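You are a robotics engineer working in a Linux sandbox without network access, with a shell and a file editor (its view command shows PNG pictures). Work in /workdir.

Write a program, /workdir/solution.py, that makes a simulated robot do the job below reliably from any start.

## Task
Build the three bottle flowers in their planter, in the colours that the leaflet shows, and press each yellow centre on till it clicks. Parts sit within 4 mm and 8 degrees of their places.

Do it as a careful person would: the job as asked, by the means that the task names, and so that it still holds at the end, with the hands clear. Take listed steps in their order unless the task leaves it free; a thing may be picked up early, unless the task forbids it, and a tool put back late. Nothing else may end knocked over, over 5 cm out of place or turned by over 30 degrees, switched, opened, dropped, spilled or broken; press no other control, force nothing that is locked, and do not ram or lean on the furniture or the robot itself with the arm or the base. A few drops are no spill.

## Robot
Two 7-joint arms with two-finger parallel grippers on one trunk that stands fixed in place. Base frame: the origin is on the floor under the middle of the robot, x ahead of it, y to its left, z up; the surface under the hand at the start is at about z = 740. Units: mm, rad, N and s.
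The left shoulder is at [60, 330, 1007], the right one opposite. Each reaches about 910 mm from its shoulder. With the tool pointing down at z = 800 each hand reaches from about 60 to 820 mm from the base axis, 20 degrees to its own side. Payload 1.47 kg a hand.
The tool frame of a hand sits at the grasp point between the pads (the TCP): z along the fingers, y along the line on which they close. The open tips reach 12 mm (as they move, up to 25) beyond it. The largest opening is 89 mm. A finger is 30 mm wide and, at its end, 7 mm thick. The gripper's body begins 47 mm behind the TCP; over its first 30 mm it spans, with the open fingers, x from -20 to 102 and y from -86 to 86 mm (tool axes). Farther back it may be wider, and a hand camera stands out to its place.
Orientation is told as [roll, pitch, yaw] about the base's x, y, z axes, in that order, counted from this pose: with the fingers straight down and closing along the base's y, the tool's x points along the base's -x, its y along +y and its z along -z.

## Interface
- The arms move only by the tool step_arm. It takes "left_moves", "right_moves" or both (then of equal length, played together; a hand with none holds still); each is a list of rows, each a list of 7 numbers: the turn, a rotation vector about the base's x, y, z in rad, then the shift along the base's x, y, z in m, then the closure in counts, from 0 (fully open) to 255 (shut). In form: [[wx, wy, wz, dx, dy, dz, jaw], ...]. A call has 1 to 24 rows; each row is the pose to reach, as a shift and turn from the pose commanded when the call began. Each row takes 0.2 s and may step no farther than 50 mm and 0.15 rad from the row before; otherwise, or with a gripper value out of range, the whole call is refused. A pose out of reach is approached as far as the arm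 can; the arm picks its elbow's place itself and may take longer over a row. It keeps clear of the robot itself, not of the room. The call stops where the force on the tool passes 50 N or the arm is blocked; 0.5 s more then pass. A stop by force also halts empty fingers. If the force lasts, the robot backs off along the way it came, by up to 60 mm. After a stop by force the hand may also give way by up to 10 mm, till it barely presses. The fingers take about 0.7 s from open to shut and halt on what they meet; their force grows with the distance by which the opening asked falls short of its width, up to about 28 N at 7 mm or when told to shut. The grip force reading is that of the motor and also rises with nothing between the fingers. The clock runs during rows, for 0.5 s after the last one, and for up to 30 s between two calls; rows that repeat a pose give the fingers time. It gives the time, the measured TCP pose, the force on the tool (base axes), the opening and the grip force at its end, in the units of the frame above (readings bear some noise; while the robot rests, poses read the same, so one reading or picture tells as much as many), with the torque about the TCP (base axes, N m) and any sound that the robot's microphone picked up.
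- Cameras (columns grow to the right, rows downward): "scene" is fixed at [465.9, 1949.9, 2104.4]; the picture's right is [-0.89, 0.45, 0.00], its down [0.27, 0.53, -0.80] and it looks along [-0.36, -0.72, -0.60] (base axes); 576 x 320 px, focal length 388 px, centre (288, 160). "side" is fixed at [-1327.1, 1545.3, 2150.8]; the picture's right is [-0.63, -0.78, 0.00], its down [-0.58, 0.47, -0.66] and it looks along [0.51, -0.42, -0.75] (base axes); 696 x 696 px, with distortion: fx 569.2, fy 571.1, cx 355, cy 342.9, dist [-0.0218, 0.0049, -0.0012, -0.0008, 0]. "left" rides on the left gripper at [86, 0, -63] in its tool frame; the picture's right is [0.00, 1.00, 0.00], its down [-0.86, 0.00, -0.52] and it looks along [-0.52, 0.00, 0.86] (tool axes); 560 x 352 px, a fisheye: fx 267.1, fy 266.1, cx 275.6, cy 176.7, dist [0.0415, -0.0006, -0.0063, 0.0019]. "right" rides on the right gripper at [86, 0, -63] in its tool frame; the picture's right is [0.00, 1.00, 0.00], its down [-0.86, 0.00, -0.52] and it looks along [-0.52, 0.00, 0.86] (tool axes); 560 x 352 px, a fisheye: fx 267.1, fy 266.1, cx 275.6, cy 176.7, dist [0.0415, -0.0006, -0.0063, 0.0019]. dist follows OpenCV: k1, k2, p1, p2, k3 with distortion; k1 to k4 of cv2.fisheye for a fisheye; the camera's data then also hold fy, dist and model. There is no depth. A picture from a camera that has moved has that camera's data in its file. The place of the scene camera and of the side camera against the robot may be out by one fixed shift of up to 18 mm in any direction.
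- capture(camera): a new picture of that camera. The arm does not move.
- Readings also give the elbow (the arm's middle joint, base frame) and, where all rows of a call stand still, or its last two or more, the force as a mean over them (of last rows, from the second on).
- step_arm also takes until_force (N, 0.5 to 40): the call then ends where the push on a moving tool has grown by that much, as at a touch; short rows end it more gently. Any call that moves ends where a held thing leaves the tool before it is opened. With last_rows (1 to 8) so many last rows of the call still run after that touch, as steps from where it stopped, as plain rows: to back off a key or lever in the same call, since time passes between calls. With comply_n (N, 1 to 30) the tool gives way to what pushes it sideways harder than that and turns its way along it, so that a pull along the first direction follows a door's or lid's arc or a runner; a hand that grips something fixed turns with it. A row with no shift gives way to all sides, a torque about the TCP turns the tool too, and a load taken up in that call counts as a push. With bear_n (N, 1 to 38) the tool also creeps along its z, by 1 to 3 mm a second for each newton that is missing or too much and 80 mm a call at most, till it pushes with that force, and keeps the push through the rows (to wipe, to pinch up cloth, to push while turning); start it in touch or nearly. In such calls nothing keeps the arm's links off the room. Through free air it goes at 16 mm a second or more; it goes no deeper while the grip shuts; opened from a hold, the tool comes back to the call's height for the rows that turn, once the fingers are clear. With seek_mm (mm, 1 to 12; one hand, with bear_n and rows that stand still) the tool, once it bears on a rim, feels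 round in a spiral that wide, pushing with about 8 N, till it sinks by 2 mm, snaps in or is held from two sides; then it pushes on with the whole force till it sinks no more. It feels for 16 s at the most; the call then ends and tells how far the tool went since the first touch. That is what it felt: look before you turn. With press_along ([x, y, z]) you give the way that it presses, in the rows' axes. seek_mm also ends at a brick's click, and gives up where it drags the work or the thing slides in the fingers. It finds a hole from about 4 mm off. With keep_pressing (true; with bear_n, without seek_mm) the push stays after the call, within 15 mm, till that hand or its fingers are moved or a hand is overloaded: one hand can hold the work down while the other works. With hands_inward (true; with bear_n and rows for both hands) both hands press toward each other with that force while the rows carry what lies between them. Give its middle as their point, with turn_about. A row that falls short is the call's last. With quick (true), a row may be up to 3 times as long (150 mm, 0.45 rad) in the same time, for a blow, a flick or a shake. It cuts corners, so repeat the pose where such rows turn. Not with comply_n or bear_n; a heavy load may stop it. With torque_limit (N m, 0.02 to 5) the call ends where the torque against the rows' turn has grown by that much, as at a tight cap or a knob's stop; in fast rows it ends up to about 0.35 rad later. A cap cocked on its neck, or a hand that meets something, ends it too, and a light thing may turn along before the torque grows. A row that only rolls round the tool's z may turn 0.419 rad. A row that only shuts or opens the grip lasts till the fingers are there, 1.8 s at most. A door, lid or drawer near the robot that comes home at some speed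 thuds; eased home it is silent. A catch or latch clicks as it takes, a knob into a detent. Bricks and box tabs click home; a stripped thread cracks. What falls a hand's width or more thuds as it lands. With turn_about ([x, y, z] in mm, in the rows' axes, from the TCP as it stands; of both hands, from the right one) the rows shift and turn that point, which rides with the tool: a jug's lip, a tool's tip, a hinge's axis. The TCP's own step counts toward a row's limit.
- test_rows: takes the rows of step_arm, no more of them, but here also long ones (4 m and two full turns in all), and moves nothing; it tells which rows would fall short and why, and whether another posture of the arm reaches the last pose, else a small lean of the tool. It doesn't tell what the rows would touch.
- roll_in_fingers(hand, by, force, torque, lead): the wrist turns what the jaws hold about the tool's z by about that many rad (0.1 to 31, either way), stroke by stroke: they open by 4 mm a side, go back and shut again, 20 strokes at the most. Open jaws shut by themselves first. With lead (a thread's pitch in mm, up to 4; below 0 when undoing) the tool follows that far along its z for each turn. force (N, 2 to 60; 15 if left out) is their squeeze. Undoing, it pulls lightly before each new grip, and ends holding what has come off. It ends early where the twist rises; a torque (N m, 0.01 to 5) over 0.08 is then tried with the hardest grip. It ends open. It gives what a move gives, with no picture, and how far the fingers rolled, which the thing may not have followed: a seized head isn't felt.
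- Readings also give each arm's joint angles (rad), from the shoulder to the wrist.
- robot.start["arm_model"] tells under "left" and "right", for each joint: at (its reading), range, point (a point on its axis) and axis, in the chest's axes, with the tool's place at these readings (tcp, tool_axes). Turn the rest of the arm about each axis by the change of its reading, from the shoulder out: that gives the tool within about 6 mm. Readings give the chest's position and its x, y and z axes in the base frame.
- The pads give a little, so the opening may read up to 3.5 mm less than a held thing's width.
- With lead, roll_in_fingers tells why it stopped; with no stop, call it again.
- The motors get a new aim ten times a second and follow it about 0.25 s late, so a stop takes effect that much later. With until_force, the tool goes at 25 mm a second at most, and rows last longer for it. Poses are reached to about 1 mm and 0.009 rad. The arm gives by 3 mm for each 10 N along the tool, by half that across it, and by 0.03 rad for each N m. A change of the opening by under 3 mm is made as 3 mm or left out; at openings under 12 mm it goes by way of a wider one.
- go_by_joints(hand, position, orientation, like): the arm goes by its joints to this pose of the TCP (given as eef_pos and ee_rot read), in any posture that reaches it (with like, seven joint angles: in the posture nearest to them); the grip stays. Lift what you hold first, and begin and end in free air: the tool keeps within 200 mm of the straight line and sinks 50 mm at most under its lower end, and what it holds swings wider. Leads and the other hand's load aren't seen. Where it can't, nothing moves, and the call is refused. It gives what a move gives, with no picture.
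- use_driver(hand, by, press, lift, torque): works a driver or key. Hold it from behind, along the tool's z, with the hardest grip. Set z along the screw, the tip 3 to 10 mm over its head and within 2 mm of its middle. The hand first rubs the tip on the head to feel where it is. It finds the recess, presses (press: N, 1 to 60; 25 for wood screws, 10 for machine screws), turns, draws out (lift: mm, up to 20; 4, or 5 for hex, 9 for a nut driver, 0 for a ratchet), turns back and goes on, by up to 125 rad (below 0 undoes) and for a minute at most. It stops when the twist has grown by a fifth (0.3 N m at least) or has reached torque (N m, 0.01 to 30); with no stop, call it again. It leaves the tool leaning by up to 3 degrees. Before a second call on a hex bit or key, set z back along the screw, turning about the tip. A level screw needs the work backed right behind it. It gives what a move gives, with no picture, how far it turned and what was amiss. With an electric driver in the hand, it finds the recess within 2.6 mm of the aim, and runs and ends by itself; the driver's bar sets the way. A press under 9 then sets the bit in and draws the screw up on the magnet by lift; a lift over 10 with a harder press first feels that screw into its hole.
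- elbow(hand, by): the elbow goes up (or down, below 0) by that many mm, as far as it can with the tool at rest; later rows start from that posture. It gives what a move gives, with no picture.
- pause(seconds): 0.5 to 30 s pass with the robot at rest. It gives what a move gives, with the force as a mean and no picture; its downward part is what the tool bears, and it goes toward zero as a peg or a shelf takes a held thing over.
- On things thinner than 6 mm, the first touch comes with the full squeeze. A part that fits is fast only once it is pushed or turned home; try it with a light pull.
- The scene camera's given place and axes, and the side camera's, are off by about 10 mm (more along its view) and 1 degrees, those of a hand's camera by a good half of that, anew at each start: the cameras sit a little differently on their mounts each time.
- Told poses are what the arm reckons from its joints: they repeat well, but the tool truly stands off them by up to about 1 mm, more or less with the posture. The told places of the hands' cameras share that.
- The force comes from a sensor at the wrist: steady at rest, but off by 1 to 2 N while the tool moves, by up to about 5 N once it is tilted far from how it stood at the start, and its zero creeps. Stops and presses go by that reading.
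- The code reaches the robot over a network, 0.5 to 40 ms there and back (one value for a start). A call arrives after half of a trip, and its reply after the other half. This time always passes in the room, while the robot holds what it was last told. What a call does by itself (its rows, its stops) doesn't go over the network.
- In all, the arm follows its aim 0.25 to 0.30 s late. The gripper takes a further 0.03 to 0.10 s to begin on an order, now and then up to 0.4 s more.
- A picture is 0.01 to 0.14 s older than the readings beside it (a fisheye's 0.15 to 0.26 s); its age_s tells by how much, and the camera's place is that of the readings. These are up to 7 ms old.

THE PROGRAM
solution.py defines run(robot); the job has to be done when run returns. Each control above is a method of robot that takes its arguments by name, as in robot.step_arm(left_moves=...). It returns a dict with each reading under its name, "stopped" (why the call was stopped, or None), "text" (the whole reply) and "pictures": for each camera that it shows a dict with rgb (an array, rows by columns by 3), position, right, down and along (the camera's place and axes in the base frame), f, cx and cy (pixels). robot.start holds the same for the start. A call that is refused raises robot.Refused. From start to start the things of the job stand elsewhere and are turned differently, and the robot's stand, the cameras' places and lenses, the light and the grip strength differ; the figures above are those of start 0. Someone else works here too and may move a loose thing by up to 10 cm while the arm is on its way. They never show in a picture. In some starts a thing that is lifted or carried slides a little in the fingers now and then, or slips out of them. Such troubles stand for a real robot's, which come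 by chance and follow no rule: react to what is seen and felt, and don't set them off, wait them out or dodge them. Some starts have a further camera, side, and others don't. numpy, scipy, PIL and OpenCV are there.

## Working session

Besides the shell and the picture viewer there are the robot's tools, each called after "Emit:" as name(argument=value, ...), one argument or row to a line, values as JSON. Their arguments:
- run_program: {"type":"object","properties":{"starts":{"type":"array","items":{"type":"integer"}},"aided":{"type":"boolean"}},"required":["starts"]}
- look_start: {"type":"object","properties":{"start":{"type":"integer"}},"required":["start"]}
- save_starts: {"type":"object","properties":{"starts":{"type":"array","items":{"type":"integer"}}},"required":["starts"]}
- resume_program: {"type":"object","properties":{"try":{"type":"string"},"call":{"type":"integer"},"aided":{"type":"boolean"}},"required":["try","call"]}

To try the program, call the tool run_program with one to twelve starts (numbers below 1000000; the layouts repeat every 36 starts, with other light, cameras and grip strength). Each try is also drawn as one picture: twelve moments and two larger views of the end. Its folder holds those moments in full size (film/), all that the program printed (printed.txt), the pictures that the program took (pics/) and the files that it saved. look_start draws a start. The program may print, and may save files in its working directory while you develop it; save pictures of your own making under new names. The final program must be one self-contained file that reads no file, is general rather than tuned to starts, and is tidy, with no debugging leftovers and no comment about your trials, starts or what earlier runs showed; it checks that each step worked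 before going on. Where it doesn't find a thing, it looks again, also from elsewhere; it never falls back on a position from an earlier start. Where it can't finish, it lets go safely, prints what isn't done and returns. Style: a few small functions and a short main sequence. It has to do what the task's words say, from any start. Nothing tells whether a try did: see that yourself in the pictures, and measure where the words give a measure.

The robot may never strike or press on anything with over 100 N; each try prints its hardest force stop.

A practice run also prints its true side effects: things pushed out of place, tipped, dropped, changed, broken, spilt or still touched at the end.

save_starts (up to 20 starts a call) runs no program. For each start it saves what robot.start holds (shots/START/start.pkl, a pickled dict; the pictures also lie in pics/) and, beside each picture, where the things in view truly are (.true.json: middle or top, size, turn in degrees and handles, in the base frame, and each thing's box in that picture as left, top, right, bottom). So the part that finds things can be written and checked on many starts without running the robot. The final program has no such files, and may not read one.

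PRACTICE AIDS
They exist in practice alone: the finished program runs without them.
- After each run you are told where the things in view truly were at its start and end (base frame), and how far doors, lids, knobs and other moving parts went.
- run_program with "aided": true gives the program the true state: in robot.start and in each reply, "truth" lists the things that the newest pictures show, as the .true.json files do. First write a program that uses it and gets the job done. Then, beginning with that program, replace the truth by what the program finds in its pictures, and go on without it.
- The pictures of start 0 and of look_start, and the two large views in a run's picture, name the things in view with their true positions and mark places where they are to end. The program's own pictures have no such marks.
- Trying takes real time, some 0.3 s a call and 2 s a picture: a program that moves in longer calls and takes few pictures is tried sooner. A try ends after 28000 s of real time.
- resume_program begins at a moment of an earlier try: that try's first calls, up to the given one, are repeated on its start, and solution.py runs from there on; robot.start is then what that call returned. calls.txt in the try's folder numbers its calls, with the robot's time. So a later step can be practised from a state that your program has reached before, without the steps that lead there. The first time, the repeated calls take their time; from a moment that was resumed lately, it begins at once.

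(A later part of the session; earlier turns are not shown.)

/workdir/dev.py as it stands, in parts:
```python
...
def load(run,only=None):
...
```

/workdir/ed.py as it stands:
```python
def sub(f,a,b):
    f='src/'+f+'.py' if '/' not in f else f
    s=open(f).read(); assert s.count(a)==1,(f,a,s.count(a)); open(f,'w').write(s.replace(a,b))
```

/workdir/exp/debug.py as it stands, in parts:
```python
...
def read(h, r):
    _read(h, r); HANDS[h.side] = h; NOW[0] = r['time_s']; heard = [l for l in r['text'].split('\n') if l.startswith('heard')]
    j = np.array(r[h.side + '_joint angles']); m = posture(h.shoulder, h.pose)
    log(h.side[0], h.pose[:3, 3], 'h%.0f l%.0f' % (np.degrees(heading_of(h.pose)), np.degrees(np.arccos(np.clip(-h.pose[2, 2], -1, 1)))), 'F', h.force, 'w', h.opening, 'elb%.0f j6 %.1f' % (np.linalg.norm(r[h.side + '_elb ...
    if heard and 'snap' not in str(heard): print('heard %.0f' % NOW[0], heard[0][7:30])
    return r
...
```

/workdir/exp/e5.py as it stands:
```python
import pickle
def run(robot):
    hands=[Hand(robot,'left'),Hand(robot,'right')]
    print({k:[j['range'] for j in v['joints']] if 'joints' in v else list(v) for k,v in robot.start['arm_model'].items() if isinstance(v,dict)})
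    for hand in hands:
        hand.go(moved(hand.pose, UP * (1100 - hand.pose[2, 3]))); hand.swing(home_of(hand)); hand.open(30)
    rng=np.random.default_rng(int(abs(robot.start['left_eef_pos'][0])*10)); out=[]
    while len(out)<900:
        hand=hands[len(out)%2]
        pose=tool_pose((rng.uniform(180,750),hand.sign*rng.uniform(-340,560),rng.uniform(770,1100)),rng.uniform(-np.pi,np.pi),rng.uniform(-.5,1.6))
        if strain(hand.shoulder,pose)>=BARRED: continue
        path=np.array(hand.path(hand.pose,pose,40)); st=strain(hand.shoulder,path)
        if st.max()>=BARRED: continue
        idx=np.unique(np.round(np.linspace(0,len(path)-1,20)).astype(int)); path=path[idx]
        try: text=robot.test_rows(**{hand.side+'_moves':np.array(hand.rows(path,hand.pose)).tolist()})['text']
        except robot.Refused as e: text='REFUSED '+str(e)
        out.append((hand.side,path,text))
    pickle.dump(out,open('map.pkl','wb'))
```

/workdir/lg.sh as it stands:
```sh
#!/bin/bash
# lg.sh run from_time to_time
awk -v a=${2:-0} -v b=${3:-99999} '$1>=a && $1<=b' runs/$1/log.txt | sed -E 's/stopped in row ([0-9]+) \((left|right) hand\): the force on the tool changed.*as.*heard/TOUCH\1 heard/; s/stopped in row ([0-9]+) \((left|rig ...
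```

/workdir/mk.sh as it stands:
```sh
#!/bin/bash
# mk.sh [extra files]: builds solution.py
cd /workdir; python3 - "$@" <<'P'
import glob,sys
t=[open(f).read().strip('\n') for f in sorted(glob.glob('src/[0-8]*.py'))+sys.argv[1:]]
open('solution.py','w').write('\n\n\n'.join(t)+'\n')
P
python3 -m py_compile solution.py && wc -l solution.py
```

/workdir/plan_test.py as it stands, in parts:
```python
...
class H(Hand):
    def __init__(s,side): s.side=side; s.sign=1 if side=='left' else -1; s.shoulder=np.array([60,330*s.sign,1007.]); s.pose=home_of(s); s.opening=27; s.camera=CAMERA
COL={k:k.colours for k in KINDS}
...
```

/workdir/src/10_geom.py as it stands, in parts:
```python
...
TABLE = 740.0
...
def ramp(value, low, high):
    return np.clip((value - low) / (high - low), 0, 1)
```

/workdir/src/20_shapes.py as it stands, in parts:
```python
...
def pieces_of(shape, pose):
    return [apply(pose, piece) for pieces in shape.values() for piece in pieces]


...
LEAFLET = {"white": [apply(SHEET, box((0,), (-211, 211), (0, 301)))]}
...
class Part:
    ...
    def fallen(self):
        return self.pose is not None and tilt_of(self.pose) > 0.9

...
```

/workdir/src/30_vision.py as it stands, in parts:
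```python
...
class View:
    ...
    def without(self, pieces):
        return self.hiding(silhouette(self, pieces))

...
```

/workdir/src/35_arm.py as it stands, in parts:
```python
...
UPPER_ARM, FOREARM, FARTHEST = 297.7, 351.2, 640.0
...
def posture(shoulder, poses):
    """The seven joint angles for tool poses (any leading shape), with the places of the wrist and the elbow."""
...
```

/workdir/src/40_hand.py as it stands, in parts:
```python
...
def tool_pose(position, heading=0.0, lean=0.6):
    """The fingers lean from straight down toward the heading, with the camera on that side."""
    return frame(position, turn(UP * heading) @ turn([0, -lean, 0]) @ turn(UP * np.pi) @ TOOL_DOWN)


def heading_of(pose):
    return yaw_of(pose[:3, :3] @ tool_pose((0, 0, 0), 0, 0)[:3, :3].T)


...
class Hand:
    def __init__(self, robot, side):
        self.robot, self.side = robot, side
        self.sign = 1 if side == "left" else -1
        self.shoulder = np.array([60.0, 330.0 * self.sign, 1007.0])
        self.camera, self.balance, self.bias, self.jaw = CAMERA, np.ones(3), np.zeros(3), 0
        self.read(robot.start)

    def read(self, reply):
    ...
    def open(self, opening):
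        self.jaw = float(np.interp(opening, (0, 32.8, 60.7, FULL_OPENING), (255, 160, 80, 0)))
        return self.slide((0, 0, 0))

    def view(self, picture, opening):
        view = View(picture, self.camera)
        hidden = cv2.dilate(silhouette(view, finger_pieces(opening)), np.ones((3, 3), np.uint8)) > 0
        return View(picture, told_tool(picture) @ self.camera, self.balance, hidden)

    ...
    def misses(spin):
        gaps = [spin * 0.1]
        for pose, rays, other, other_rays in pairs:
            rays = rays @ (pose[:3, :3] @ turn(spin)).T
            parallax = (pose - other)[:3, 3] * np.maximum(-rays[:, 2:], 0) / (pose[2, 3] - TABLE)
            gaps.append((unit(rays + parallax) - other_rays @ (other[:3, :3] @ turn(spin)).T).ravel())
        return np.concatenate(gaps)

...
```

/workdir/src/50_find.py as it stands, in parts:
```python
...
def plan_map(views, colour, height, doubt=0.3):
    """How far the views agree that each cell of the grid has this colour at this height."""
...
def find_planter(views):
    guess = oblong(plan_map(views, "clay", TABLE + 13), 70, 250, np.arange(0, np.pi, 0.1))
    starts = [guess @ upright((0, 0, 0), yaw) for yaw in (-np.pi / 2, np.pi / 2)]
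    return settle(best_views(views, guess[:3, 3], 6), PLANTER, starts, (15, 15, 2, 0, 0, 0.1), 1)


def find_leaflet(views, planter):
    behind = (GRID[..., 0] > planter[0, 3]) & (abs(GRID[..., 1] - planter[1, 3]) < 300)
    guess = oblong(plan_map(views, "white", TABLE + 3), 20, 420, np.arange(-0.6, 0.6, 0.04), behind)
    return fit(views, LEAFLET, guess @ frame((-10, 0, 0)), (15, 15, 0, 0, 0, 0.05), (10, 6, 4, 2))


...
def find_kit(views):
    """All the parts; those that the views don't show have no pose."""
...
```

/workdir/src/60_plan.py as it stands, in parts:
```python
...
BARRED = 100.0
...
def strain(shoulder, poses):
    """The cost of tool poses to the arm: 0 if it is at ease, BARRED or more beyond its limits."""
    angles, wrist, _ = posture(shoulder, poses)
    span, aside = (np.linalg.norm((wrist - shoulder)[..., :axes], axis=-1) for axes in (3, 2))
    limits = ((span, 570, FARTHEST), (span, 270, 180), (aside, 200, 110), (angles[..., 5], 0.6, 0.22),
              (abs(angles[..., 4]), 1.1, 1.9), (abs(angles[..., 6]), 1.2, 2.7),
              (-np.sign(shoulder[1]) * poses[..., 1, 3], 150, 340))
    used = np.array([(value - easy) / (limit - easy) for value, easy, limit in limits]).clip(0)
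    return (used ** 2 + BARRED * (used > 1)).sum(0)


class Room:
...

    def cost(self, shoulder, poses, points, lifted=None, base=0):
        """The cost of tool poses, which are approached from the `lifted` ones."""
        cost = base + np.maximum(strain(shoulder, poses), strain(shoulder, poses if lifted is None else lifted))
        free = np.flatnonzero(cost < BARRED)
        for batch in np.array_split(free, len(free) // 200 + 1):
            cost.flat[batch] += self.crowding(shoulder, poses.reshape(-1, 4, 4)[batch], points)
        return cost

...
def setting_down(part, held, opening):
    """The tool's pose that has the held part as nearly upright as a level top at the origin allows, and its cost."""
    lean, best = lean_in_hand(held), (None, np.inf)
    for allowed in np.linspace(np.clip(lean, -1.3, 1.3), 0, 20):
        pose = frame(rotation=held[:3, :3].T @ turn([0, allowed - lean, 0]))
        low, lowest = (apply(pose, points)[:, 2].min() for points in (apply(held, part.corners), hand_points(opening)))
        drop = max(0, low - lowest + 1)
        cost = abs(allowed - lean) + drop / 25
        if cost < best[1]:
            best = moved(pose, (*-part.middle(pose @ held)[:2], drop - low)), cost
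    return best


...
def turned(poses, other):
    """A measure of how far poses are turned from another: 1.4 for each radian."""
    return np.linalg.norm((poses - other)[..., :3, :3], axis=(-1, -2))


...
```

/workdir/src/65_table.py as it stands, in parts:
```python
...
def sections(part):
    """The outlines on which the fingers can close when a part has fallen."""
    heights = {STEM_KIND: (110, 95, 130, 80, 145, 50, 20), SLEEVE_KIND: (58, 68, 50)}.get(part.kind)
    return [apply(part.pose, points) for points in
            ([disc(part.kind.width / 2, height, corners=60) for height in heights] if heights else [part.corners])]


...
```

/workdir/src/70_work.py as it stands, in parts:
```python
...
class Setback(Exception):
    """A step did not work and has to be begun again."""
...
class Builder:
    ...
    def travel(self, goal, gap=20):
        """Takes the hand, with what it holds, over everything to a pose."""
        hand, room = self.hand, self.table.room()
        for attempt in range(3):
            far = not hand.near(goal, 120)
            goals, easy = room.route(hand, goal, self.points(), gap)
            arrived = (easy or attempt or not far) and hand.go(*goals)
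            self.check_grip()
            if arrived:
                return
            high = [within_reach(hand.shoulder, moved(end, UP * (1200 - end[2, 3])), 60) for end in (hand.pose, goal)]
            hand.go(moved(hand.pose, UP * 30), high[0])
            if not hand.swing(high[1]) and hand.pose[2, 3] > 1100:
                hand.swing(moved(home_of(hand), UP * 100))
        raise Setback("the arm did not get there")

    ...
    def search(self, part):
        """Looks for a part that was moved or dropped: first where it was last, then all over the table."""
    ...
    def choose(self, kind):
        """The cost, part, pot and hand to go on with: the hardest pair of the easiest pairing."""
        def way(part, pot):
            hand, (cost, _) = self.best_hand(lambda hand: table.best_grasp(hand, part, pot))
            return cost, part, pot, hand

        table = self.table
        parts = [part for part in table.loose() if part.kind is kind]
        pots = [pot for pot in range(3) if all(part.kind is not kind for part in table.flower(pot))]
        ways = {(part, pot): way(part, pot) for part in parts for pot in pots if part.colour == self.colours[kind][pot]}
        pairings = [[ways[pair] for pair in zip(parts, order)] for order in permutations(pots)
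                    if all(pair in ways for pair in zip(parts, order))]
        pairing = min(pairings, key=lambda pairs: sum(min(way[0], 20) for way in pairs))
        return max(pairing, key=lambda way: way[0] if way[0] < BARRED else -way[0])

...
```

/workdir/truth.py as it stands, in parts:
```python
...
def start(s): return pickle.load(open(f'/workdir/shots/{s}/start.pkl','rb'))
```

```bash
cd /workdir; cat > mapev.py <<'E'
exec(open('dev.py').read())
import re,collections
st=pickle.load(open('shots/0/start.pkl','rb')); print(st['arm_model']['left']['range'])
D=[d for s in (122,123) for d in pickle.load(open(f'runs/024_start{s}/map.pkl','rb'))]
C=collections.Counter(re.sub(r'[-\d.]+','#',d[2])[:420] for d in D)
for k,v in C.most_common(14): print(v,repr(k))
E
python3 mapev.py
```

```text
[[-3.05433, 3.05433], [-2.02458, 2.05949], [-3.05433, 3.05433], [-0.05236, 3.15905], [-3.05433, 3.05433], [-1.65806, 3.10669], [-3.05433, 3.05433]]
1686 'every row is in reach'
11 'left hand would fall short: row #, # (row #: joint # at its end (# is at the shoulder); short by # mm and # rad; another posture of the arm reaches the last pose)'
11 "right hand would fall short: row #, # (row #: the arm would meet the robot's body; short by # mm and # rad; another posture of the arm reaches the last pose)"
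9 'right hand would fall short: row #, # (row #: joint # at its end (# is at the shoulder); short by # mm and # rad; another posture of the arm reaches the last pose)'
8 "left hand would fall short: row #, # (row #: the arm would meet the robot's body; short by # mm and # rad; another posture of the arm reaches the last pose)"
7 'right hand would fall short: row #, # (row #: the arm would meet the other arm; short by # mm and # rad; no clear posture reaches the last pose from here; it does with the tool turned by [#, #, #] rad about the base axes)'
6 'left hand would fall short: row #, #, # (row #: joint # at its end (# is at the shoulder); short by # mm and # rad; another posture of the arm reaches the last pose)'
5 "left hand would fall short: row #, #, # (row #: the arm would meet the robot's body; short by # mm and # rad; another posture of the arm reaches the last pose)"
5 'right hand would fall short: row #, #, # (row #: the arm would meet the other arm; short by # mm and # rad; no clear posture reaches the last pose from here; it does with the tool turned by [#, #, #] rad about the base axes)'
4 'right hand would fall short: row #, #, # (row #: joint # at its end (# is at the shoulder); short by # mm and # rad; another posture of the arm reaches the last pose)'
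4 'left hand would fall short: row # (row #: joint # at its end (# is at the shoulder); short by # mm and # rad; another posture of the arm reaches the last pose)'
4 "right hand would fall short: row #, #, # (row #: the arm would meet the robot's body; short by # mm and # rad; another posture of the arm reaches the last pose)"
4 'left hand would fall short: row #, #, # (row #: the arm would meet the other arm; short by # mm and # rad; no clear posture reaches the last pose from here; it does with the tool turned by [#, #, #] rad about the base axes)'
3 'left hand would fall short: row #, # (row #: the arm would meet the other arm; short by # mm and # rad; no clear posture reaches the last pose from here; it does with the tool turned by [#, #, #] rad about the base axes)'
```

```bash
cd /workdir; cat >> mapev.py <<'E'
R=[];OK=[]
def feat(side,p):
    sg=1 if side=='left' else -1; sh=np.array([60,330*sg,1007.]); a,w,e=posture(sh,p); m=np.array([1,sg,1]); fl=p[:3,3]-247*p[:3,2]
    return a,p[:3,3]*m,w*m,fl*m,strain(sh,p),np.degrees(heading_of(p))*sg,np.degrees(np.arccos(-p[2,2]))
for side,path,text in D:
    if text.startswith('every'): OK.append(feat(side,path[-1])); continue
    m=re.search(r'\(row (\d+): (.{22})',text); R.append((m.group(2),feat(side,path[int(m.group(1))-1])))
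np.set_printoptions(precision=1)
last=None;n=0
for why,f in sorted(R,key=lambda r:r[0]):
    n=n+1 if why==last else 0; last=why
    if n<16: print(why[-14:] if why[0]=='t' else why[:8],f[0][4:],f[1].round().astype(int),'w',f[2].round().astype(int),'s%.1f h%.0f l%.0f'%f[4:])
print(collections.Counter(r[0] for r in R))
E
sed -i 's/^for k,v in C.most.*//' mapev.py; sed -i 's/(\.{22})/(.{30})/' mapev.py; python3 mapev.py
```

```text
[[-3.05433, 3.05433], [-2.02458, 2.05949], [-3.05433, 3.05433], [-0.05236, 3.15905], [-3.05433, 3.05433], [-1.65806, 3.10669], [-3.05433, 3.05433]]
joint 7  [-0.2  1.3 -2. ] [ 420    8 1066] w [ 324   54 1302] s0.3 h-166 l11
joint 7  [ 0.8  1.7 -2.5] [290 -82 887] w [ 469   15 1044] s0.8 h-164 l66
joint 7  [ 0.4  1.7 -2.3] [ 348  -74 1051] w [ 416  -11 1291] s0.5 h-175 l28
joint 7  [ 0.3  1.7 -2.1] [ 335  -42 1100] w [ 370   36 1343] s0.4 h-164 l22
joint 7  [ 0.   1.2 -2.6] [657  85 913] w [ 587  114 1160] s1.0 h-173 l0
joint 7  [ 0.1  1.6 -2.3] [ 470   30 1097] w [ 438   79 1348] s0.6 h-168 l7
joint 7  [ 0.3  1.9 -2.6] [ 482   77 1042] w [ 538  123 1289] s1.0 h-174 l29
joint 7  [ 0.9  2.  -2.6] [265 -58 854] w [492  38 925] s0.9 h-166 l89
joint 7  [-0.7  0.4 -1.6] [473  41 783] w [ 369   93 1015] s0.3 h-166 l20
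joint 7  [-0.1  1.4 -1.8] [ 305 -155 1063] w [ 258  -90 1308] s0.1 h-167 l4
joint 7  [ 0.5  1.3 -2.6] [373  10 793] w [ 481   76 1016] s0.9 h-166 l44
joint 7  [ 0.1  1.3 -2.1] [ 287  -68 1038] w [ 268   -3 1287] s0.3 h-175 l5
joint 7  [ 0.4  1.7 -2.4] [361 -35 985] w [ 447   27 1219] s0.7 h-173 l35
joint 7  [-0.2  1.  -2.1] [ 480   -2 1013] w [ 368   44 1242] s0.4 h-170 l15
joint 7  [ 0.5  0.9 -2.1] [ 261 -174  782] w [ 297  -96 1025] s0.4 h-163 l23
joint 7  [-0.1  1.  -2.2] [544 -22 890] w [ 471   22 1134] s0.4 h-163 l3
ched; short by [ 0.8  2.4 -2.4] [460  87 976] w [ 669  198 1073] s1.3 h-164 l81
et the other a [-0.9  1.5  2.5] [255 -70 874] w [  64 -133 1034] s0.8 h31 l65
et the other a [ 0.   0.9 -1.6] [ 214 -242  833] w [ 195 -168 1081] s0.3 h-164 l0
et the other a [-0.3  0.7  1.1] [ 201 -284  797] w [ 154 -184 1031] s0.5 h-26 l13
et the other a [-1.4  1.4  2. ] [ 385 -239 1077] w [ 147 -193 1166] s0.6 h6 l76
et the other a [-0.2  1.   1.1] [ 200 -235  964] w [ 144 -140 1198] s0.2 h-21 l13
et the other a [-0.6  1.9  2.6] [211  -9 979] w [  64 -124 1155] s0.8 h51 l60
et the other a [-1.4  1.3  2.4] [ 272 -167  947] w [  60  -91 1074] s0.8 h-6 l72
et the other a [-0.4  1.2 -0.7] [ 207 -139  842] w [ 136 -146 1090] s0.0 h-132 l25
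et the other a [-0.1  1.   1.3] [ 208 -243  910] w [ 166 -164 1152] s0.2 h-7 l7
et the other a [-1.2  1.4  2.4] [ 271 -156  911] w [  56 -134 1053] s0.6 h8 l68
et the other a [-0.1  1.  -1.6] [ 216 -319  783] w [ 190 -246 1029] s1.0 h-173 l3
et the other a [-1.1  1.4  2. ] [ 286 -174 1035] w [  81 -124 1183] s0.3 h5 l61
et the other a [-0.8  1.5  2.6] [216 -91 834] w [  36 -147 1009] s0.8 h30 l61
et the other a [-1.5  1.3  2.1] [ 360 -210 1089] w [ 127 -132 1168] s0.7 h-3 l80
et the other a [-0.8  1.1  2.3] [ 282 -118  823] w [ 148 -114 1043] s0.6 h23 l41
et the other a [-0.2  1.1 -1.3] [ 202 -163  958] w [ 155 -103 1205] s0.0 h-157 l9
et the robot's [ 0.1  0.5 -2.1] [282  82 784] w [ 237  137 1032] s0.5 h-167 l2
et the robot's [-0.7  2.6  2.5] [ 232  -11 1066] w [ 131 -238 1127] s0.8 h77 l90
et the robot's [-0.2  1.4 -1.6] [ 202  -70 1086] w [ 145   -6 1330] s0.1 h-166 l10
et the robot's [-0.1  1.2 -1.6] [ 225 -141  984] w [ 185  -73 1230] s0.1 h-165 l5
et the robot's [-0.3  1.3 -1.8] [ 242   80 1039] w [ 140  142 1269] s0.1 h-172 l19
et the robot's [-0.4  1.3 -1.7] [ 229   75 1048] w [ 124  137 1276] s0.1 h-172 l21
et the robot's [ 0.1  1.2 -1.9] [220 -15 981] w [ 200   56 1229] s0.2 h-167 l4
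et the robot's [-0.3  0.7 -1.8] [313  12 849] w [ 243   73 1090] s0.1 h-167 l9
et the robot's [ 0.8  2.1 -2.5] [ 196   59 1039] w [ 417  160 1121] s0.8 h-166 l85
et the robot's [-0.8  0.6 -1.2] [317 -50 825] w [ 220   11 1057] s0.0 h-173 l27
et the robot's [-0.5  0.6 -1.7] [354  28 865] w [ 253   89 1096] s0.1 h-171 l20
et the robot's [-0.4  1.2 -1.6] [ 329  -31 1059] w [ 208   14 1283] s0.1 h-164 l25
et the robot's [ 0.8  2.3 -2.4] [ 344   60 1095] w [ 550  149 1217] s0.6 h-170 l74
et the robot's [-0.4  1.  -1.5] [319 -89 942] w [ 220  -32 1174] s0.0 h-168 l21
et the robot's [-0.1  0.9 -2. ] [361 -12 895] w [ 304   45 1141] s0.3 h-164 l2
et the robot's [ 0.6  2.3 -2.6] [ 344   75 1032] w [ 548  135 1175] s0.8 h-175 l70
Counter({"the arm would meet the robot's": 43, 'joint 7 at its end (1 is at th': 40, 'the arm would meet the other a': 30, 'the arm is stretched; short by': 1})
```

```bash
cd /workdir; python3 - <<'E'
exec(open('mapev.py').read().split('last=None')[0])
for why,f in R:
    if abs(f[5])<160 and 'other' not in why: print(why[-14:] if why[0]=='t' else why[:8],f[0][4:],f[1].round().astype(int),'w',f[2].round().astype(int),'s%.1f h%.0f l%.0f'%f[4:])
O=np.array([60,-330])
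def d(f): return min(np.hypot(*(p[:2]-O)) for p in f[1:4])
print(np.sort([d(f) for w,f in R if 'other' in w]).round())
print(np.sort([d(f) for f in OK])[:60].round())
for p in (tool_pose((358.5,-110,943),np.radians(-119),np.radians(61)),tool_pose((373,-131,1192),np.radians(-151),np.radians(92)),tool_pose((373,-131,943),np.radians(-151),np.radians(92))): print(feat('left',p))
print(feat('right',tool_pose((292,192,982),0,np.radians(48))))
E
grep -h "h-151\|h-119" runs/023_start123/log.txt | head -3; sed -n 1,3p runs/023_start123/calls.txt; grep -n " 35[6-9]\.\| 36[0-8]\." runs/023_start123/calls.txt | head -20 | cut -c1-200
```

```text
[[-3.05433, 3.05433], [-2.02458, 2.05949], [-3.05433, 3.05433], [-0.05236, 3.15905], [-3.05433, 3.05433], [-1.65806, 3.10669], [-3.05433, 3.05433]]
et the robot's [-0.7  2.6  2.5] [ 232  -11 1066] w [ 131 -238 1127] s0.8 h77 l90
[104. 108. 109. 114. 116. 116. 130. 131. 133. 135. 136. 137. 142. 143. 144. 144. 145. 146. 148. 148. 152. 155. 160. 167. 170. 178. 182. 186. 188. 192.]
[ 91. 105. 120. 123. 123. 133. 134. 137. 140. 141. 141. 142. 145. 147. 148. 155. 163. 165. 167. 169. 169. 170. 173. 176. 176. 177. 178. 180. 182. 183. 184.
 184. 185. 185. 186. 186. 187. 189. 194. 194. 194. 199. 200. 204. 204. 205. 205. 208. 208. 208. 209. 209. 209. 211. 211. 212. 213. 213. 215. 216.]
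(array([ 0.6,  0.2,  0. ,  2.1,  1.3,  1.2, -2.2]), array([ 358.5, -110. ,  943. ]), array([ 399.6,   88.8, 1103.1]), array([ 463.2,   78.9, 1062.7]), np.float64(0.5049409633745257), np.float64(-119.0), np.float64(61.0))
(array([ 0.5,  0.6,  0. ,  1.2,  1.5,  2.1, -1.8]), array([ 373., -131., 1192.]), array([ 553. ,   52.5, 1203.8]), array([ 588.9,  -11.3, 1183.4]), np.float64(0.5564356147002685), np.float64(-151.0), np.float64(92.0))
(array([ 0.5,  0.9,  0. ,  1.3,  1.2,  2. , -2.3]), array([ 373., -131.,  943.]), array([562.1,  38. , 985.7]), array([588.9, -11.3, 934.4]), np.float64(0.6071000341235844), np.float64(-151.0), np.float64(92.0))
(array([ 1.4,  0.2,  0. ,  1.9, -1. ,  1.1,  1.9]), array([ 292., -192.,  982.]), array([ 125.3, -120.4, 1166.3]), array([ 108.4, -192. , 1147.3]), np.float64(0.2755272358804288), np.float64(-3.7950223363550154e-31), np.float64(48.00000000000001))
  359 . . . l [ 358.5 -110.3  943.3] h-119 l61 F [ 0.  -0.1 -0.4] w 7.9 elb16 j6 1.9 
  360 . . . l [ 358.5 -110.3  943.3] h-119 l61 F [ 0.3 -0.1 -0.2] w 7.9 elb16 j6 1.9 
  362 . . . l [ 339.7  -29.9 1118.9] h-119 l61 F [ 0.1 -0.1 -0.1] w 7.9 elb12 j6 2.1 
1 1.4 s step_arm
2 4.8 s go_by_joints
3 6.2 s step_arm
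203:203 356.0 s step_arm
204:204 357.9 s step_arm
205:205 359.3 s step_arm
206:206 360.4 s pause
207:207 362.5 s step_arm
208:208 364.1 s step_arm
209:209 365.6 s go_by_joints
210:210 366.8 s step_arm
211:211 367.8 s pause
```

```bash
cd /workdir; sed -i 's/rng.uniform(-np.pi,np.pi),rng.uniform(-.5,1.6))/hand.sign*.3+rng.uniform(-2.8,2.8),rng.uniform(-1.65,-.3))/; s/len(out)<900/len(out)<600/; /arm_model/d' exp/e5.py; sed -i 's/        path=np.array(hand.path(hand.pose,pose,40)); st=/        path=np.array(hand.path(hand.pose,pose,40))\n        if max(np.linalg.norm(turn_vector(p[:3,:3]@hand.pose[:3,:3].T)) for p in path)>2.95: continue\n        st=/' exp/e5.py; ./mk.sh exp/e5.py
```

```text
1733 solution.py
```

Emit:
run_program(
  starts=[122],
  aided=true,
)

```text
start 122: the program ran to its end; ended at 37 s after 606 calls; force stops 0; side effects: none; picture: runs/025_start122/film.png
truly, at the start (base frame, mm): plaster planter middle [486.0, 30.0, 780.0], turned -85.0 degrees; flower stem middle [423.0, -338.0, 826.0], turned -90.0 degrees; leaf sleeve middle [416.0, -256.0, 787.0], turned -90.0 degrees; large petal ring middle [689.0, 551.0, 749.0], turned 75.0 degrees; small petal ring middle [329.0, 170.0, 749.0], turned 84.0 degrees; flower stem middle [508.0, -338.0, 826.0], turned -90.0 degrees; leaf sleeve middle [508.0, -256.0, 787.0], turned -90.0 degrees; large petal ring middle [341.0, 328.0, 755.0], turned -64.0 degrees; small petal ring middle [443.0, 519.0, 749.0], turned -177.0 degrees; flower stem middle [593.0, -338.0, 826.0], turned -90.0 degrees; leaf sleeve middle [600.0, -256.0, 787.0], turned -90.0 degrees; large petal ring middle [490.0, 422.0, 758.0], turned -90.0 degrees; small petal ring middle [632.0, 114.0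, 749.0], turned 63.0 degrees; flower centre middle [384.0, 62.0, 747.0], turned 11.0 degrees; flower centre middle [408.0, -68.0, 747.0], turned -65.0 degrees; flower centre middle [542.0, -424.0, 747.0], turned 13.0 degrees
truly, at the end (base frame, mm): plaster planter middle [486.0, 30.0, 780.0], turned -85.0 degrees; flower stem middle [423.0, -338.0, 826.0], turned -90.0 degrees; leaf sleeve middle [416.0, -256.0, 787.0], turned -90.0 degrees; large petal ring middle [689.0, 551.0, 749.0], turned 75.0 degrees; small petal ring middle [329.0, 170.0, 749.0], turned 84.0 degrees; flower stem middle [508.0, -338.0, 826.0], turned -90.0 degrees; leaf sleeve middle [508.0, -256.0, 787.0], turned -90.0 degrees; large petal ring middle [341.0, 328.0, 755.0], turned -64.0 degrees; small petal ring middle [443.0, 519.0, 749.0], turned -177.0 degrees; flower stem middle [593.0, -338.0, 826.0], turned -90.0 degrees; leaf sleeve middle [600.0, -256.0, 787.0], turned -90.0 degrees; large petal ring middle [490.0, 422.0, 758.0], turned -90.0 degrees; small petal ring middle [632.0, 114.0, 749.0], turned 63.0 degrees; flower centre middle [384.0, 62.0, 747.0], turned 11.0 degrees; flower centre middle [408.0, -68.0, 747.0], turned -65.0 degrees; flower centre middle [542.0, -424.0, 747.0], turned 13.0 degrees
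```

```bash
cd /workdir; python3 - <<'E'
exec(open('mapev.py').read().split('last=None')[0].replace("for s in (122,123)","for s in (122,)").replace('024_','025_'))
print(collections.Counter(r[0] for r in R),len(OK))
for why,f in R[:60]:
    if 'other' not in why: print(why[-14:] if why[0]=='t' else why[:8],f[0][3:],f[1].round().astype(int),'s%.1f h%.0f l%.0f'%f[4:])
import cv2
im=np.full((700,700,3),255,np.uint8)
for f in OK: cv2.circle(im,(int(350+f[0][6]*110),int(700-f[0][5]*220)),3,(0,160,0),-1)
for w,f in R: cv2.circle(im,(int(350+f[0][6]*110),int(700-f[0][5]*220)),4,(255,0,0) if 'other' in w else (0,0,255),-1)
cv2.imwrite('v/a.png',im)
E
```

```text
[[-3.05433, 3.05433], [-2.02458, 2.05949], [-3.05433, 3.05433], [-0.05236, 3.15905], [-3.05433, 3.05433], [-1.65806, 3.10669], [-3.05433, 3.05433]]
Counter({'the arm would meet the other a': 10}) 590
```

```bash
cd /workdir; python3 - <<'E'
exec(open('mapev.py').read().split('last=None')[0].replace("for s in (122,123)","for s in (122,)").replace('024_','025_'))
O=np.array([60,-330])
def d(f): return min(np.hypot(*(p[:2]-O)) for p in f[1:4])
print(np.sort([d(f) for w,f in R if 'other' in w]).round())
print(np.sort([d(f) for f in OK])[:30].round())
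for p in (tool_pose((358.5,-110,943),np.radians(-119),-np.radians(61)),tool_pose((373,-131,1192),np.radians(-151),-np.radians(92))): print(d(feat('left',p)),feat('left',p)[0])
print(d(feat('right',tool_pose((292,192,982),0,np.radians(48)))))
E
cat > mkworld.py <<'E'
# mkworld.py RUN START: table of a run's survey -> v/tSTART.pkl
exec(open('dev.py').read())
for s in sys.argv[2:]:
    S=[x for x in pickle.load(open(f'runs/{sys.argv[1]}_start{s}/shots.pkl','rb')) if x['name']=='survey']; views=[]
    for x in S:
        h=Hand.__new__(Hand); h.camera,h.balance=x['camera'],x['balance']; views.append(h.view(x['pic'],x['opening']))
    planter,_=find_planter(views); leaflet,_=find_leaflet(views,planter); beside=[v.without(pieces_of(LEAFLET,leaflet)) for v in views]
    pickle.dump((planter,leaflet,plan_map(beside,'wood',TABLE+9),[(p.kind.name,p.colour,p.pose) for p in find_kit(beside)]),open(f'v/t{s}.pkl','wb'))
E
python3 mkworld.py 023 111 116 118 119 120 121 122 123; ls v/*.pkl
```

```text
[[-3.05433, 3.05433], [-2.02458, 2.05949], [-3.05433, 3.05433], [-0.05236, 3.15905], [-3.05433, 3.05433], [-1.65806, 3.10669], [-3.05433, 3.05433]]
[ 82.  94. 100. 113. 115. 130. 140. 152. 152. 163.]
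[156. 157. 159. 172. 176. 185. 185. 194. 199. 201. 209. 211. 214. 215. 221. 237. 240. 242. 243. 248. 254. 256. 263. 265. 265. 272. 274. 277. 283. 288.]
179.31297665355473 [ 1.3  0.8  0.   1.1 -0.7  2.  -0.8]
125.38327027674416 [ 1.5  0.4  0.   1.5 -1.5  1.9 -1.2]
146.25575663690964
v/t111.pkl
v/t116.pkl
v/t118.pkl
v/t119.pkl
v/t120.pkl
v/t121.pkl
v/t122.pkl
v/t123.pkl
v/t37.pkl
v/t38.pkl
v/t40.pkl
v/t41.pkl
v/t42.pkl
v/t43.pkl
v/t44.pkl
v/t45.pkl
v/t46.pkl
v/t48.pkl
v/t49.pkl
v/t51.pkl
v/t52.pkl
v/t53.pkl
v/t55.pkl
```

```bash
cd /workdir; ./lg.sh 023_start120 649 760 | grep -v "^ *[0-9]* [lr] \[.*w 0.0" | head -50; grep -h "drag" runs/02[23]_start*/log.txt | grep -v "\. \. \. " | wc -l; grep -l "drag" runs/0*_start*/log.txt
```

```text
 649 l [380.1 -37. 784.7] h26 l49 F [0.8 -1.4 -0.5] w 88.9 
 649 pic 88
 649 settle ['pink'] [469.8 -56. 763.5] ax[0.2 -0.1 -1.] yaw 140 d [-3.6 1.5 18.4] share 0.84
 649 grip pink large ring
 659 l [412.6 -44.5 923.3] h16 l50 F [0.7 -1.9 -0.6] w 88.9 
 661 l [469.5 -56.2 814.] h-0 l52 F [0.3 -2.4 -0.7] w 88.9 
 662 l [468.7 -55.6 798.7] h-0 l52 F [0.8 -2.4 -0.7] w 88.9 
 665 l [469.4 -57.1 769.2] h-0 l52 F [0.5 -2.3 -0.6] w 88.9 
 667 l [470.2 -59.3 774.4] h-0 l52 F [-0.3 -2.5 8.5] w 66.1 
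 669 SETBACK the pink large ring has slipped out of the fingers
 669 SETBACK the pink large ring has slipped out of the fingers
 669 SETBACK the pink large ring has slipped out of the fingers
 669 search pink large ring
 669 look_for pink large ring
 674 pic 89
 678 pic 90
 682 pic 91
 682 settle ['pink'] [482.3 -42.9 739.2] ax[-11.3 5.2] yaw 1 d [6. 0.8 -5.9] share 0.82
 682 look_for pink large ring
 695 pic 92
 700 pic 93
 709 pic 94
 709 settle ['pink'] [477.6 -40.8 763.8] ax[0.2 -0.1 -1.] yaw 130 d [-2.5 2.3 18.7] share 0.78
 709 adjust green sleeve 1
 709 sits green sleeve
 709 pic 95
 709 settle ['green'] [524.6 -115.1 820.8] ax[-0. -0.] yaw -95 d [1.3 0.1 0.2] share 0.26
 732 pic 96
 732 settle ['green'] [524.6 -114.2 821.7] ax[0.1 -0.1] yaw -76 d [1.3 1. 1.1] share 0.63
 732 adjust purple large ring 2
 732 sits purple large ring
 732 pic 97
 732 settle ['purple'] [543. -22.6 876.2] ax[-0.1 -0.] yaw -41 d [1.6 -0.8 -0.9] share 0.88
 732 add_next
 732 rearrange pink large ring
 732 drag pink large ring
17
runs/015_start104/log.txt
runs/018_start107/log.txt
runs/018_start108/log.txt
runs/019_start58/log.txt
runs/023_start111/log.txt
runs/023_start120/log.txt
runs/023_start123/log.txt
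```

```bash
cd /workdir; grep -n "\.cost(\|misses" src/*.py | cut -c1-160; ./lg.sh 023_start111 355 600 | grep -A14 " drag " | head -40; cat exp/drop.py
```

```text
src/20_shapes.py:101:        self.sits, self.studied, self.misses = False, False, []
src/40_hand.py:185:    def misses(spin):
src/40_hand.py:195:        spin = least_squares(misses, spin, loss="cauchy", f_scale=scale).x
src/65_table.py:105:        costs = room.cost(hand.shoulder, shifted(places @ level, UP * 2), hand_points(part.kind.play), base=prices)
src/65_table.py:118:        return np.min([room.cost(hand.shoulder, places @ grasps[best], points, base=base + costs[best])
src/65_table.py:133:            costs = np.max([room.cost(hand.shoulder, shifted(tools, step + UP * 2), hand_points(0))
src/65_table.py:156:        for miss in part.misses:
src/65_table.py:162:            costs = np.minimum(costs, room.cost(hand.shoulder, grasps, hand_points(part.play()), lifted,
src/65_table.py:181:        return self.room(self.flower(pot) + [part]).cost(hand.shoulder, poses, hand_points(part.kind.play), lifted)
src/70_work.py:99:        return poses[np.argmin(self.table.room().cost(self.hand.shoulder, poses, self.points()) + prices)]
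src/70_work.py:237:        part.misses.append(grasp)
 427 drag green sleeve
 431 r [501.1 52.6 1100.5] h-14 l45 F [-1.6 -1. 1.1] w 0.0 
 433 r [442.3 -203.9 1100.7] h-16 l26 F [-0.6 -0.1 1.5] w 0.0 
 435 r [383.3 -461.4 1100.5] h-17 l7 F [-1. 0.2 0.7] w 0.0 
 436 r [379.6 -480.1 1100.4] h-17 l6 F [-0.5 0.2 0.7] w 0.0 
 438 l [380.2 479.9 1100.1] h17 l6 F [-0.4 0. 0.3] w 0.0 
 441 l [459.7 248. 1100.] h17 l17 F [-0.1 -0.1 0.3] w 0.0 
 443 l [545.6 -2.7 1100.7] h18 l29 F [0.3 -0.1 0.1] w 0.0 
 446 l [595.4 -138.1 1007.8] h18 l34 F [-0.1 0. -0.2] w 0.0 
 448 l [610.8 -157.3 803.8] h18 l34 F [0.1 0.1 0.] w 0.0 
 452 l [611.1 -157.4 784.5] h18 l34 F [0. -0.2 1.] w 0.0 TOUCH
 453 l [611.3 -157.5 784.4] h18 l34 F [-0.6 0.5 3.2] w 0.0 
 458 l [521.1 -157.4 783.7] h18 l34 F [1.8 0.2 6.] w 0.0 
 460 l [520.2 -157.1 832.2] h18 l34 F [0.2 0.2 -0.1] w 0.0 
 460 SETBACK the green sleeve had to be set right first
# test: drops one part of each kind turned over, and recovers it
def forced_drop(B, part, rng):
    h = B.hand; T = B.table
    spots_ = [np.array([T.planter[0, 3] + dx, T.planter[1, 3] + h.sign * dy, 0]) for dx in (-60, 0, 60, 120) for dy in (200, 260, 330)]
    poses = [tool_pose(p + UP * (TABLE + z), hd, 1.65) for p in spots_ for z in (90, 120, 160, 200) for hd in HEADINGS[::3]]
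    g = B.easiest(poses, np.array([p[2, 3] - 830 for p in poses]) / 25 + rng.uniform(0, .5, len(poses)))
    B.travel(g)
    log('DROP', part.name, pp(h.pose @ B.held)); h.open(60); h.open(0)
    try: B.check_grip()
    except Setback: pass

def _run(robot):
    hands = [Hand(robot, "left"), Hand(robot, "right")]
    B = Builder(hands, *survey(hands)); T = B.table; rng = np.random.default_rng(int(abs(T.planter[0, 3] * 100)))
    keep = dict(LEANS)
    for kind in [KINDS[k] for k in TEST_KINDS]:
        try:
            if kind is not SLEEVE_KIND: LEANS.update({l: 10 * (l + 0.55) for l in keep})
            cost, part, hand = min(((T.best_grasp(h, p, None)[0], p, h) for h in hands for p in T.parts if p.kind is kind), key=lambda w: w[0])
            B.use(hand); B.fetch(part, None); LEANS.update(keep)
            forced_drop(B, part, rng); t0 = NOW[0]
            def step(part):
                if part.fallen() or min(T.best_grasp(h, part, None)[0] for h in hands) >= BARRED:
                    print('  %.0f %s is at' % (NOW[0], part.name), part.middle(), 'tilt %.2f' % tilt_of(part.pose))
                    B.rearrange(part, T.room([part])); raise Setback('again')
            B.persist(step, part)
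            print('DONE %s %.0f-%.0f' % (part.name, t0, NOW[0]), part.middle(), 'tilt %.2f' % tilt_of(part.pose))
        except (Stuck, Setback) as e:
            print('FAILED', kind.name, e, NOW[0])
            for p in T.parts:
                if p.pose is None: p.pose = upright((900, 700, 740))
            B.part = None; B.hand.open(60)
        LEANS.update(keep)
    B.withdraw()
TEST_KINDS = (1, 2, 3, 4)
```

```bash
cd /workdir; cp -r src keep/src_v6; python3 - <<'E'
from ed import sub
sub('60_plan','''    angles, wrist, _ = posture(shoulder, poses)
    span, aside = (np.linalg.norm((wrist - shoulder)[..., :axes], axis=-1) for axes in (3, 2))
    limits = ((span, 570, FARTHEST), (span, 270, 180), (aside, 200, 110), (angles[..., 5], 0.6, 0.22),
              (abs(angles[..., 4]), 1.1, 1.9), (abs(angles[..., 6]), 1.2, 2.7),
''','''    angles, wrist, _ = posture(shoulder, poses)
    span, aside = (np.linalg.norm((wrist - shoulder)[..., :axes], axis=-1) for axes in (3, 2))
    ends = np.array([wrist, poses[..., :3, 3], poses[..., :3, 3] - 247 * poses[..., :3, 2]])
    from_other_arm = np.linalg.norm((ends - shoulder * (1, -1, 1))[..., :2], axis=-1).min(0)
    limits = ((span, 570, FARTHEST), (span, 270, 180), (aside, 200, 110), (from_other_arm, 280, 205),
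              (angles[..., 5], 0.6, 0.22), (abs(angles[..., 4]), 1.1, 1.9), (abs(angles[..., 6]), 1.2, 2.7),
''')
sub('60_plan','''    def cost(self, shoulder, poses, points, lifted=None, base=0):
        """The cost of tool poses, which are approached from the `lifted` ones."""
        cost = base + np.maximum(strain(shoulder, poses), strain(shoulder, poses if lifted is None else lifted))
''','''    def cost(self, hand, poses, points, lifted=None, base=0):
        """The cost of tool poses, which are approached from the `lifted` ones."""
        shoulder = hand.shoulder
        cost = base + np.maximum(strain(shoulder, poses), strain(shoulder, poses if lifted is None else lifted))
        for pose in hand.failures:
            cost += 3 * ramp(turned(poses, pose) + np.linalg.norm((poses - pose)[..., :3, 3], axis=-1) / 100, 1.2, 0.3)
''')
import re
for f in ('65_table','70_work'):
    t=open(f'src/{f}.py').read(); t=t.replace('.cost(hand.shoulder,','.cost(hand,').replace('.cost(self.hand.shoulder,','.cost(self.hand,'); open(f'src/{f}.py','w').write(t)
sub('65_table','''        for miss in part.misses:
            base = base + 3 * ramp(turned(grasps, miss), 1.0, 0.3)
''','')
sub('20_shapes','self.sits, self.studied, self.misses = False, False, []','self.sits = self.studied = False')
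sub('70_work','part.misses.append(grasp)','hand.failures.append(grasp)')
sub('70_work','''        raise Setback("the arm did not get there")''','''        hand.failures.append(goal)
        raise Setback("the arm did not get there")''')
sub('40_hand','''        self.read(robot.start)
''','''        self.failures = []  # poses that it did not reach, or in which it gripped nothing
        self.read(robot.start)
''')
sub('65_table','SLEEVE_KIND: (58, 68, 50)}','SLEEVE_KIND: (58, 68, 50, -5)}')
sub('60_plan','''        cost = abs(allowed - lean) + drop / 25
''','''        cost = abs(allowed - lean) + drop / 25 + 2 * (part.tall and (abs(allowed - lean) > 0.08 or drop > 3))
''')
sub('70_work','key=lambda way: way[0] if way[0] < BARRED else -way[0])','key=lambda way: way[0] if way[0] < BARRED or way[1].fallen() else -way[0])')
E
sed -i 's/s.camera=CAMERA/s.camera=CAMERA; s.failures=[]/' plan_test.py; grep -n "def setting_down" -A14 src/60_plan.py
```

```text
135:def setting_down(part, held, opening):
136-    """The tool's pose that has the held part as nearly upright as a level top at the origin allows, and its cost."""
137-    lean, best = lean_in_hand(held), (None, np.inf)
138-    for allowed in np.linspace(np.clip(lean, -1.3, 1.3), 0, 20):
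139-        pose = frame(rotation=held[:3, :3].T @ turn([0, allowed - lean, 0]))
140-        low, lowest = (apply(pose, points)[:, 2].min() for points in (apply(held, part.corners), hand_points(opening)))
141-        drop = max(0, low - lowest + 1)
142-        cost = abs(allowed - lean) + drop / 25 + 2 * (part.tall and (abs(allowed - lean) > 0.08 or drop > 3))
143-        if cost < best[1]:
144-            best = moved(pose, (*-part.middle(pose @ held)[:2], drop - low)), cost
145-    return best
146-
147-
148-def way_out(poses):
149-    """The most upward direction in which open fingers come off a part."""
```

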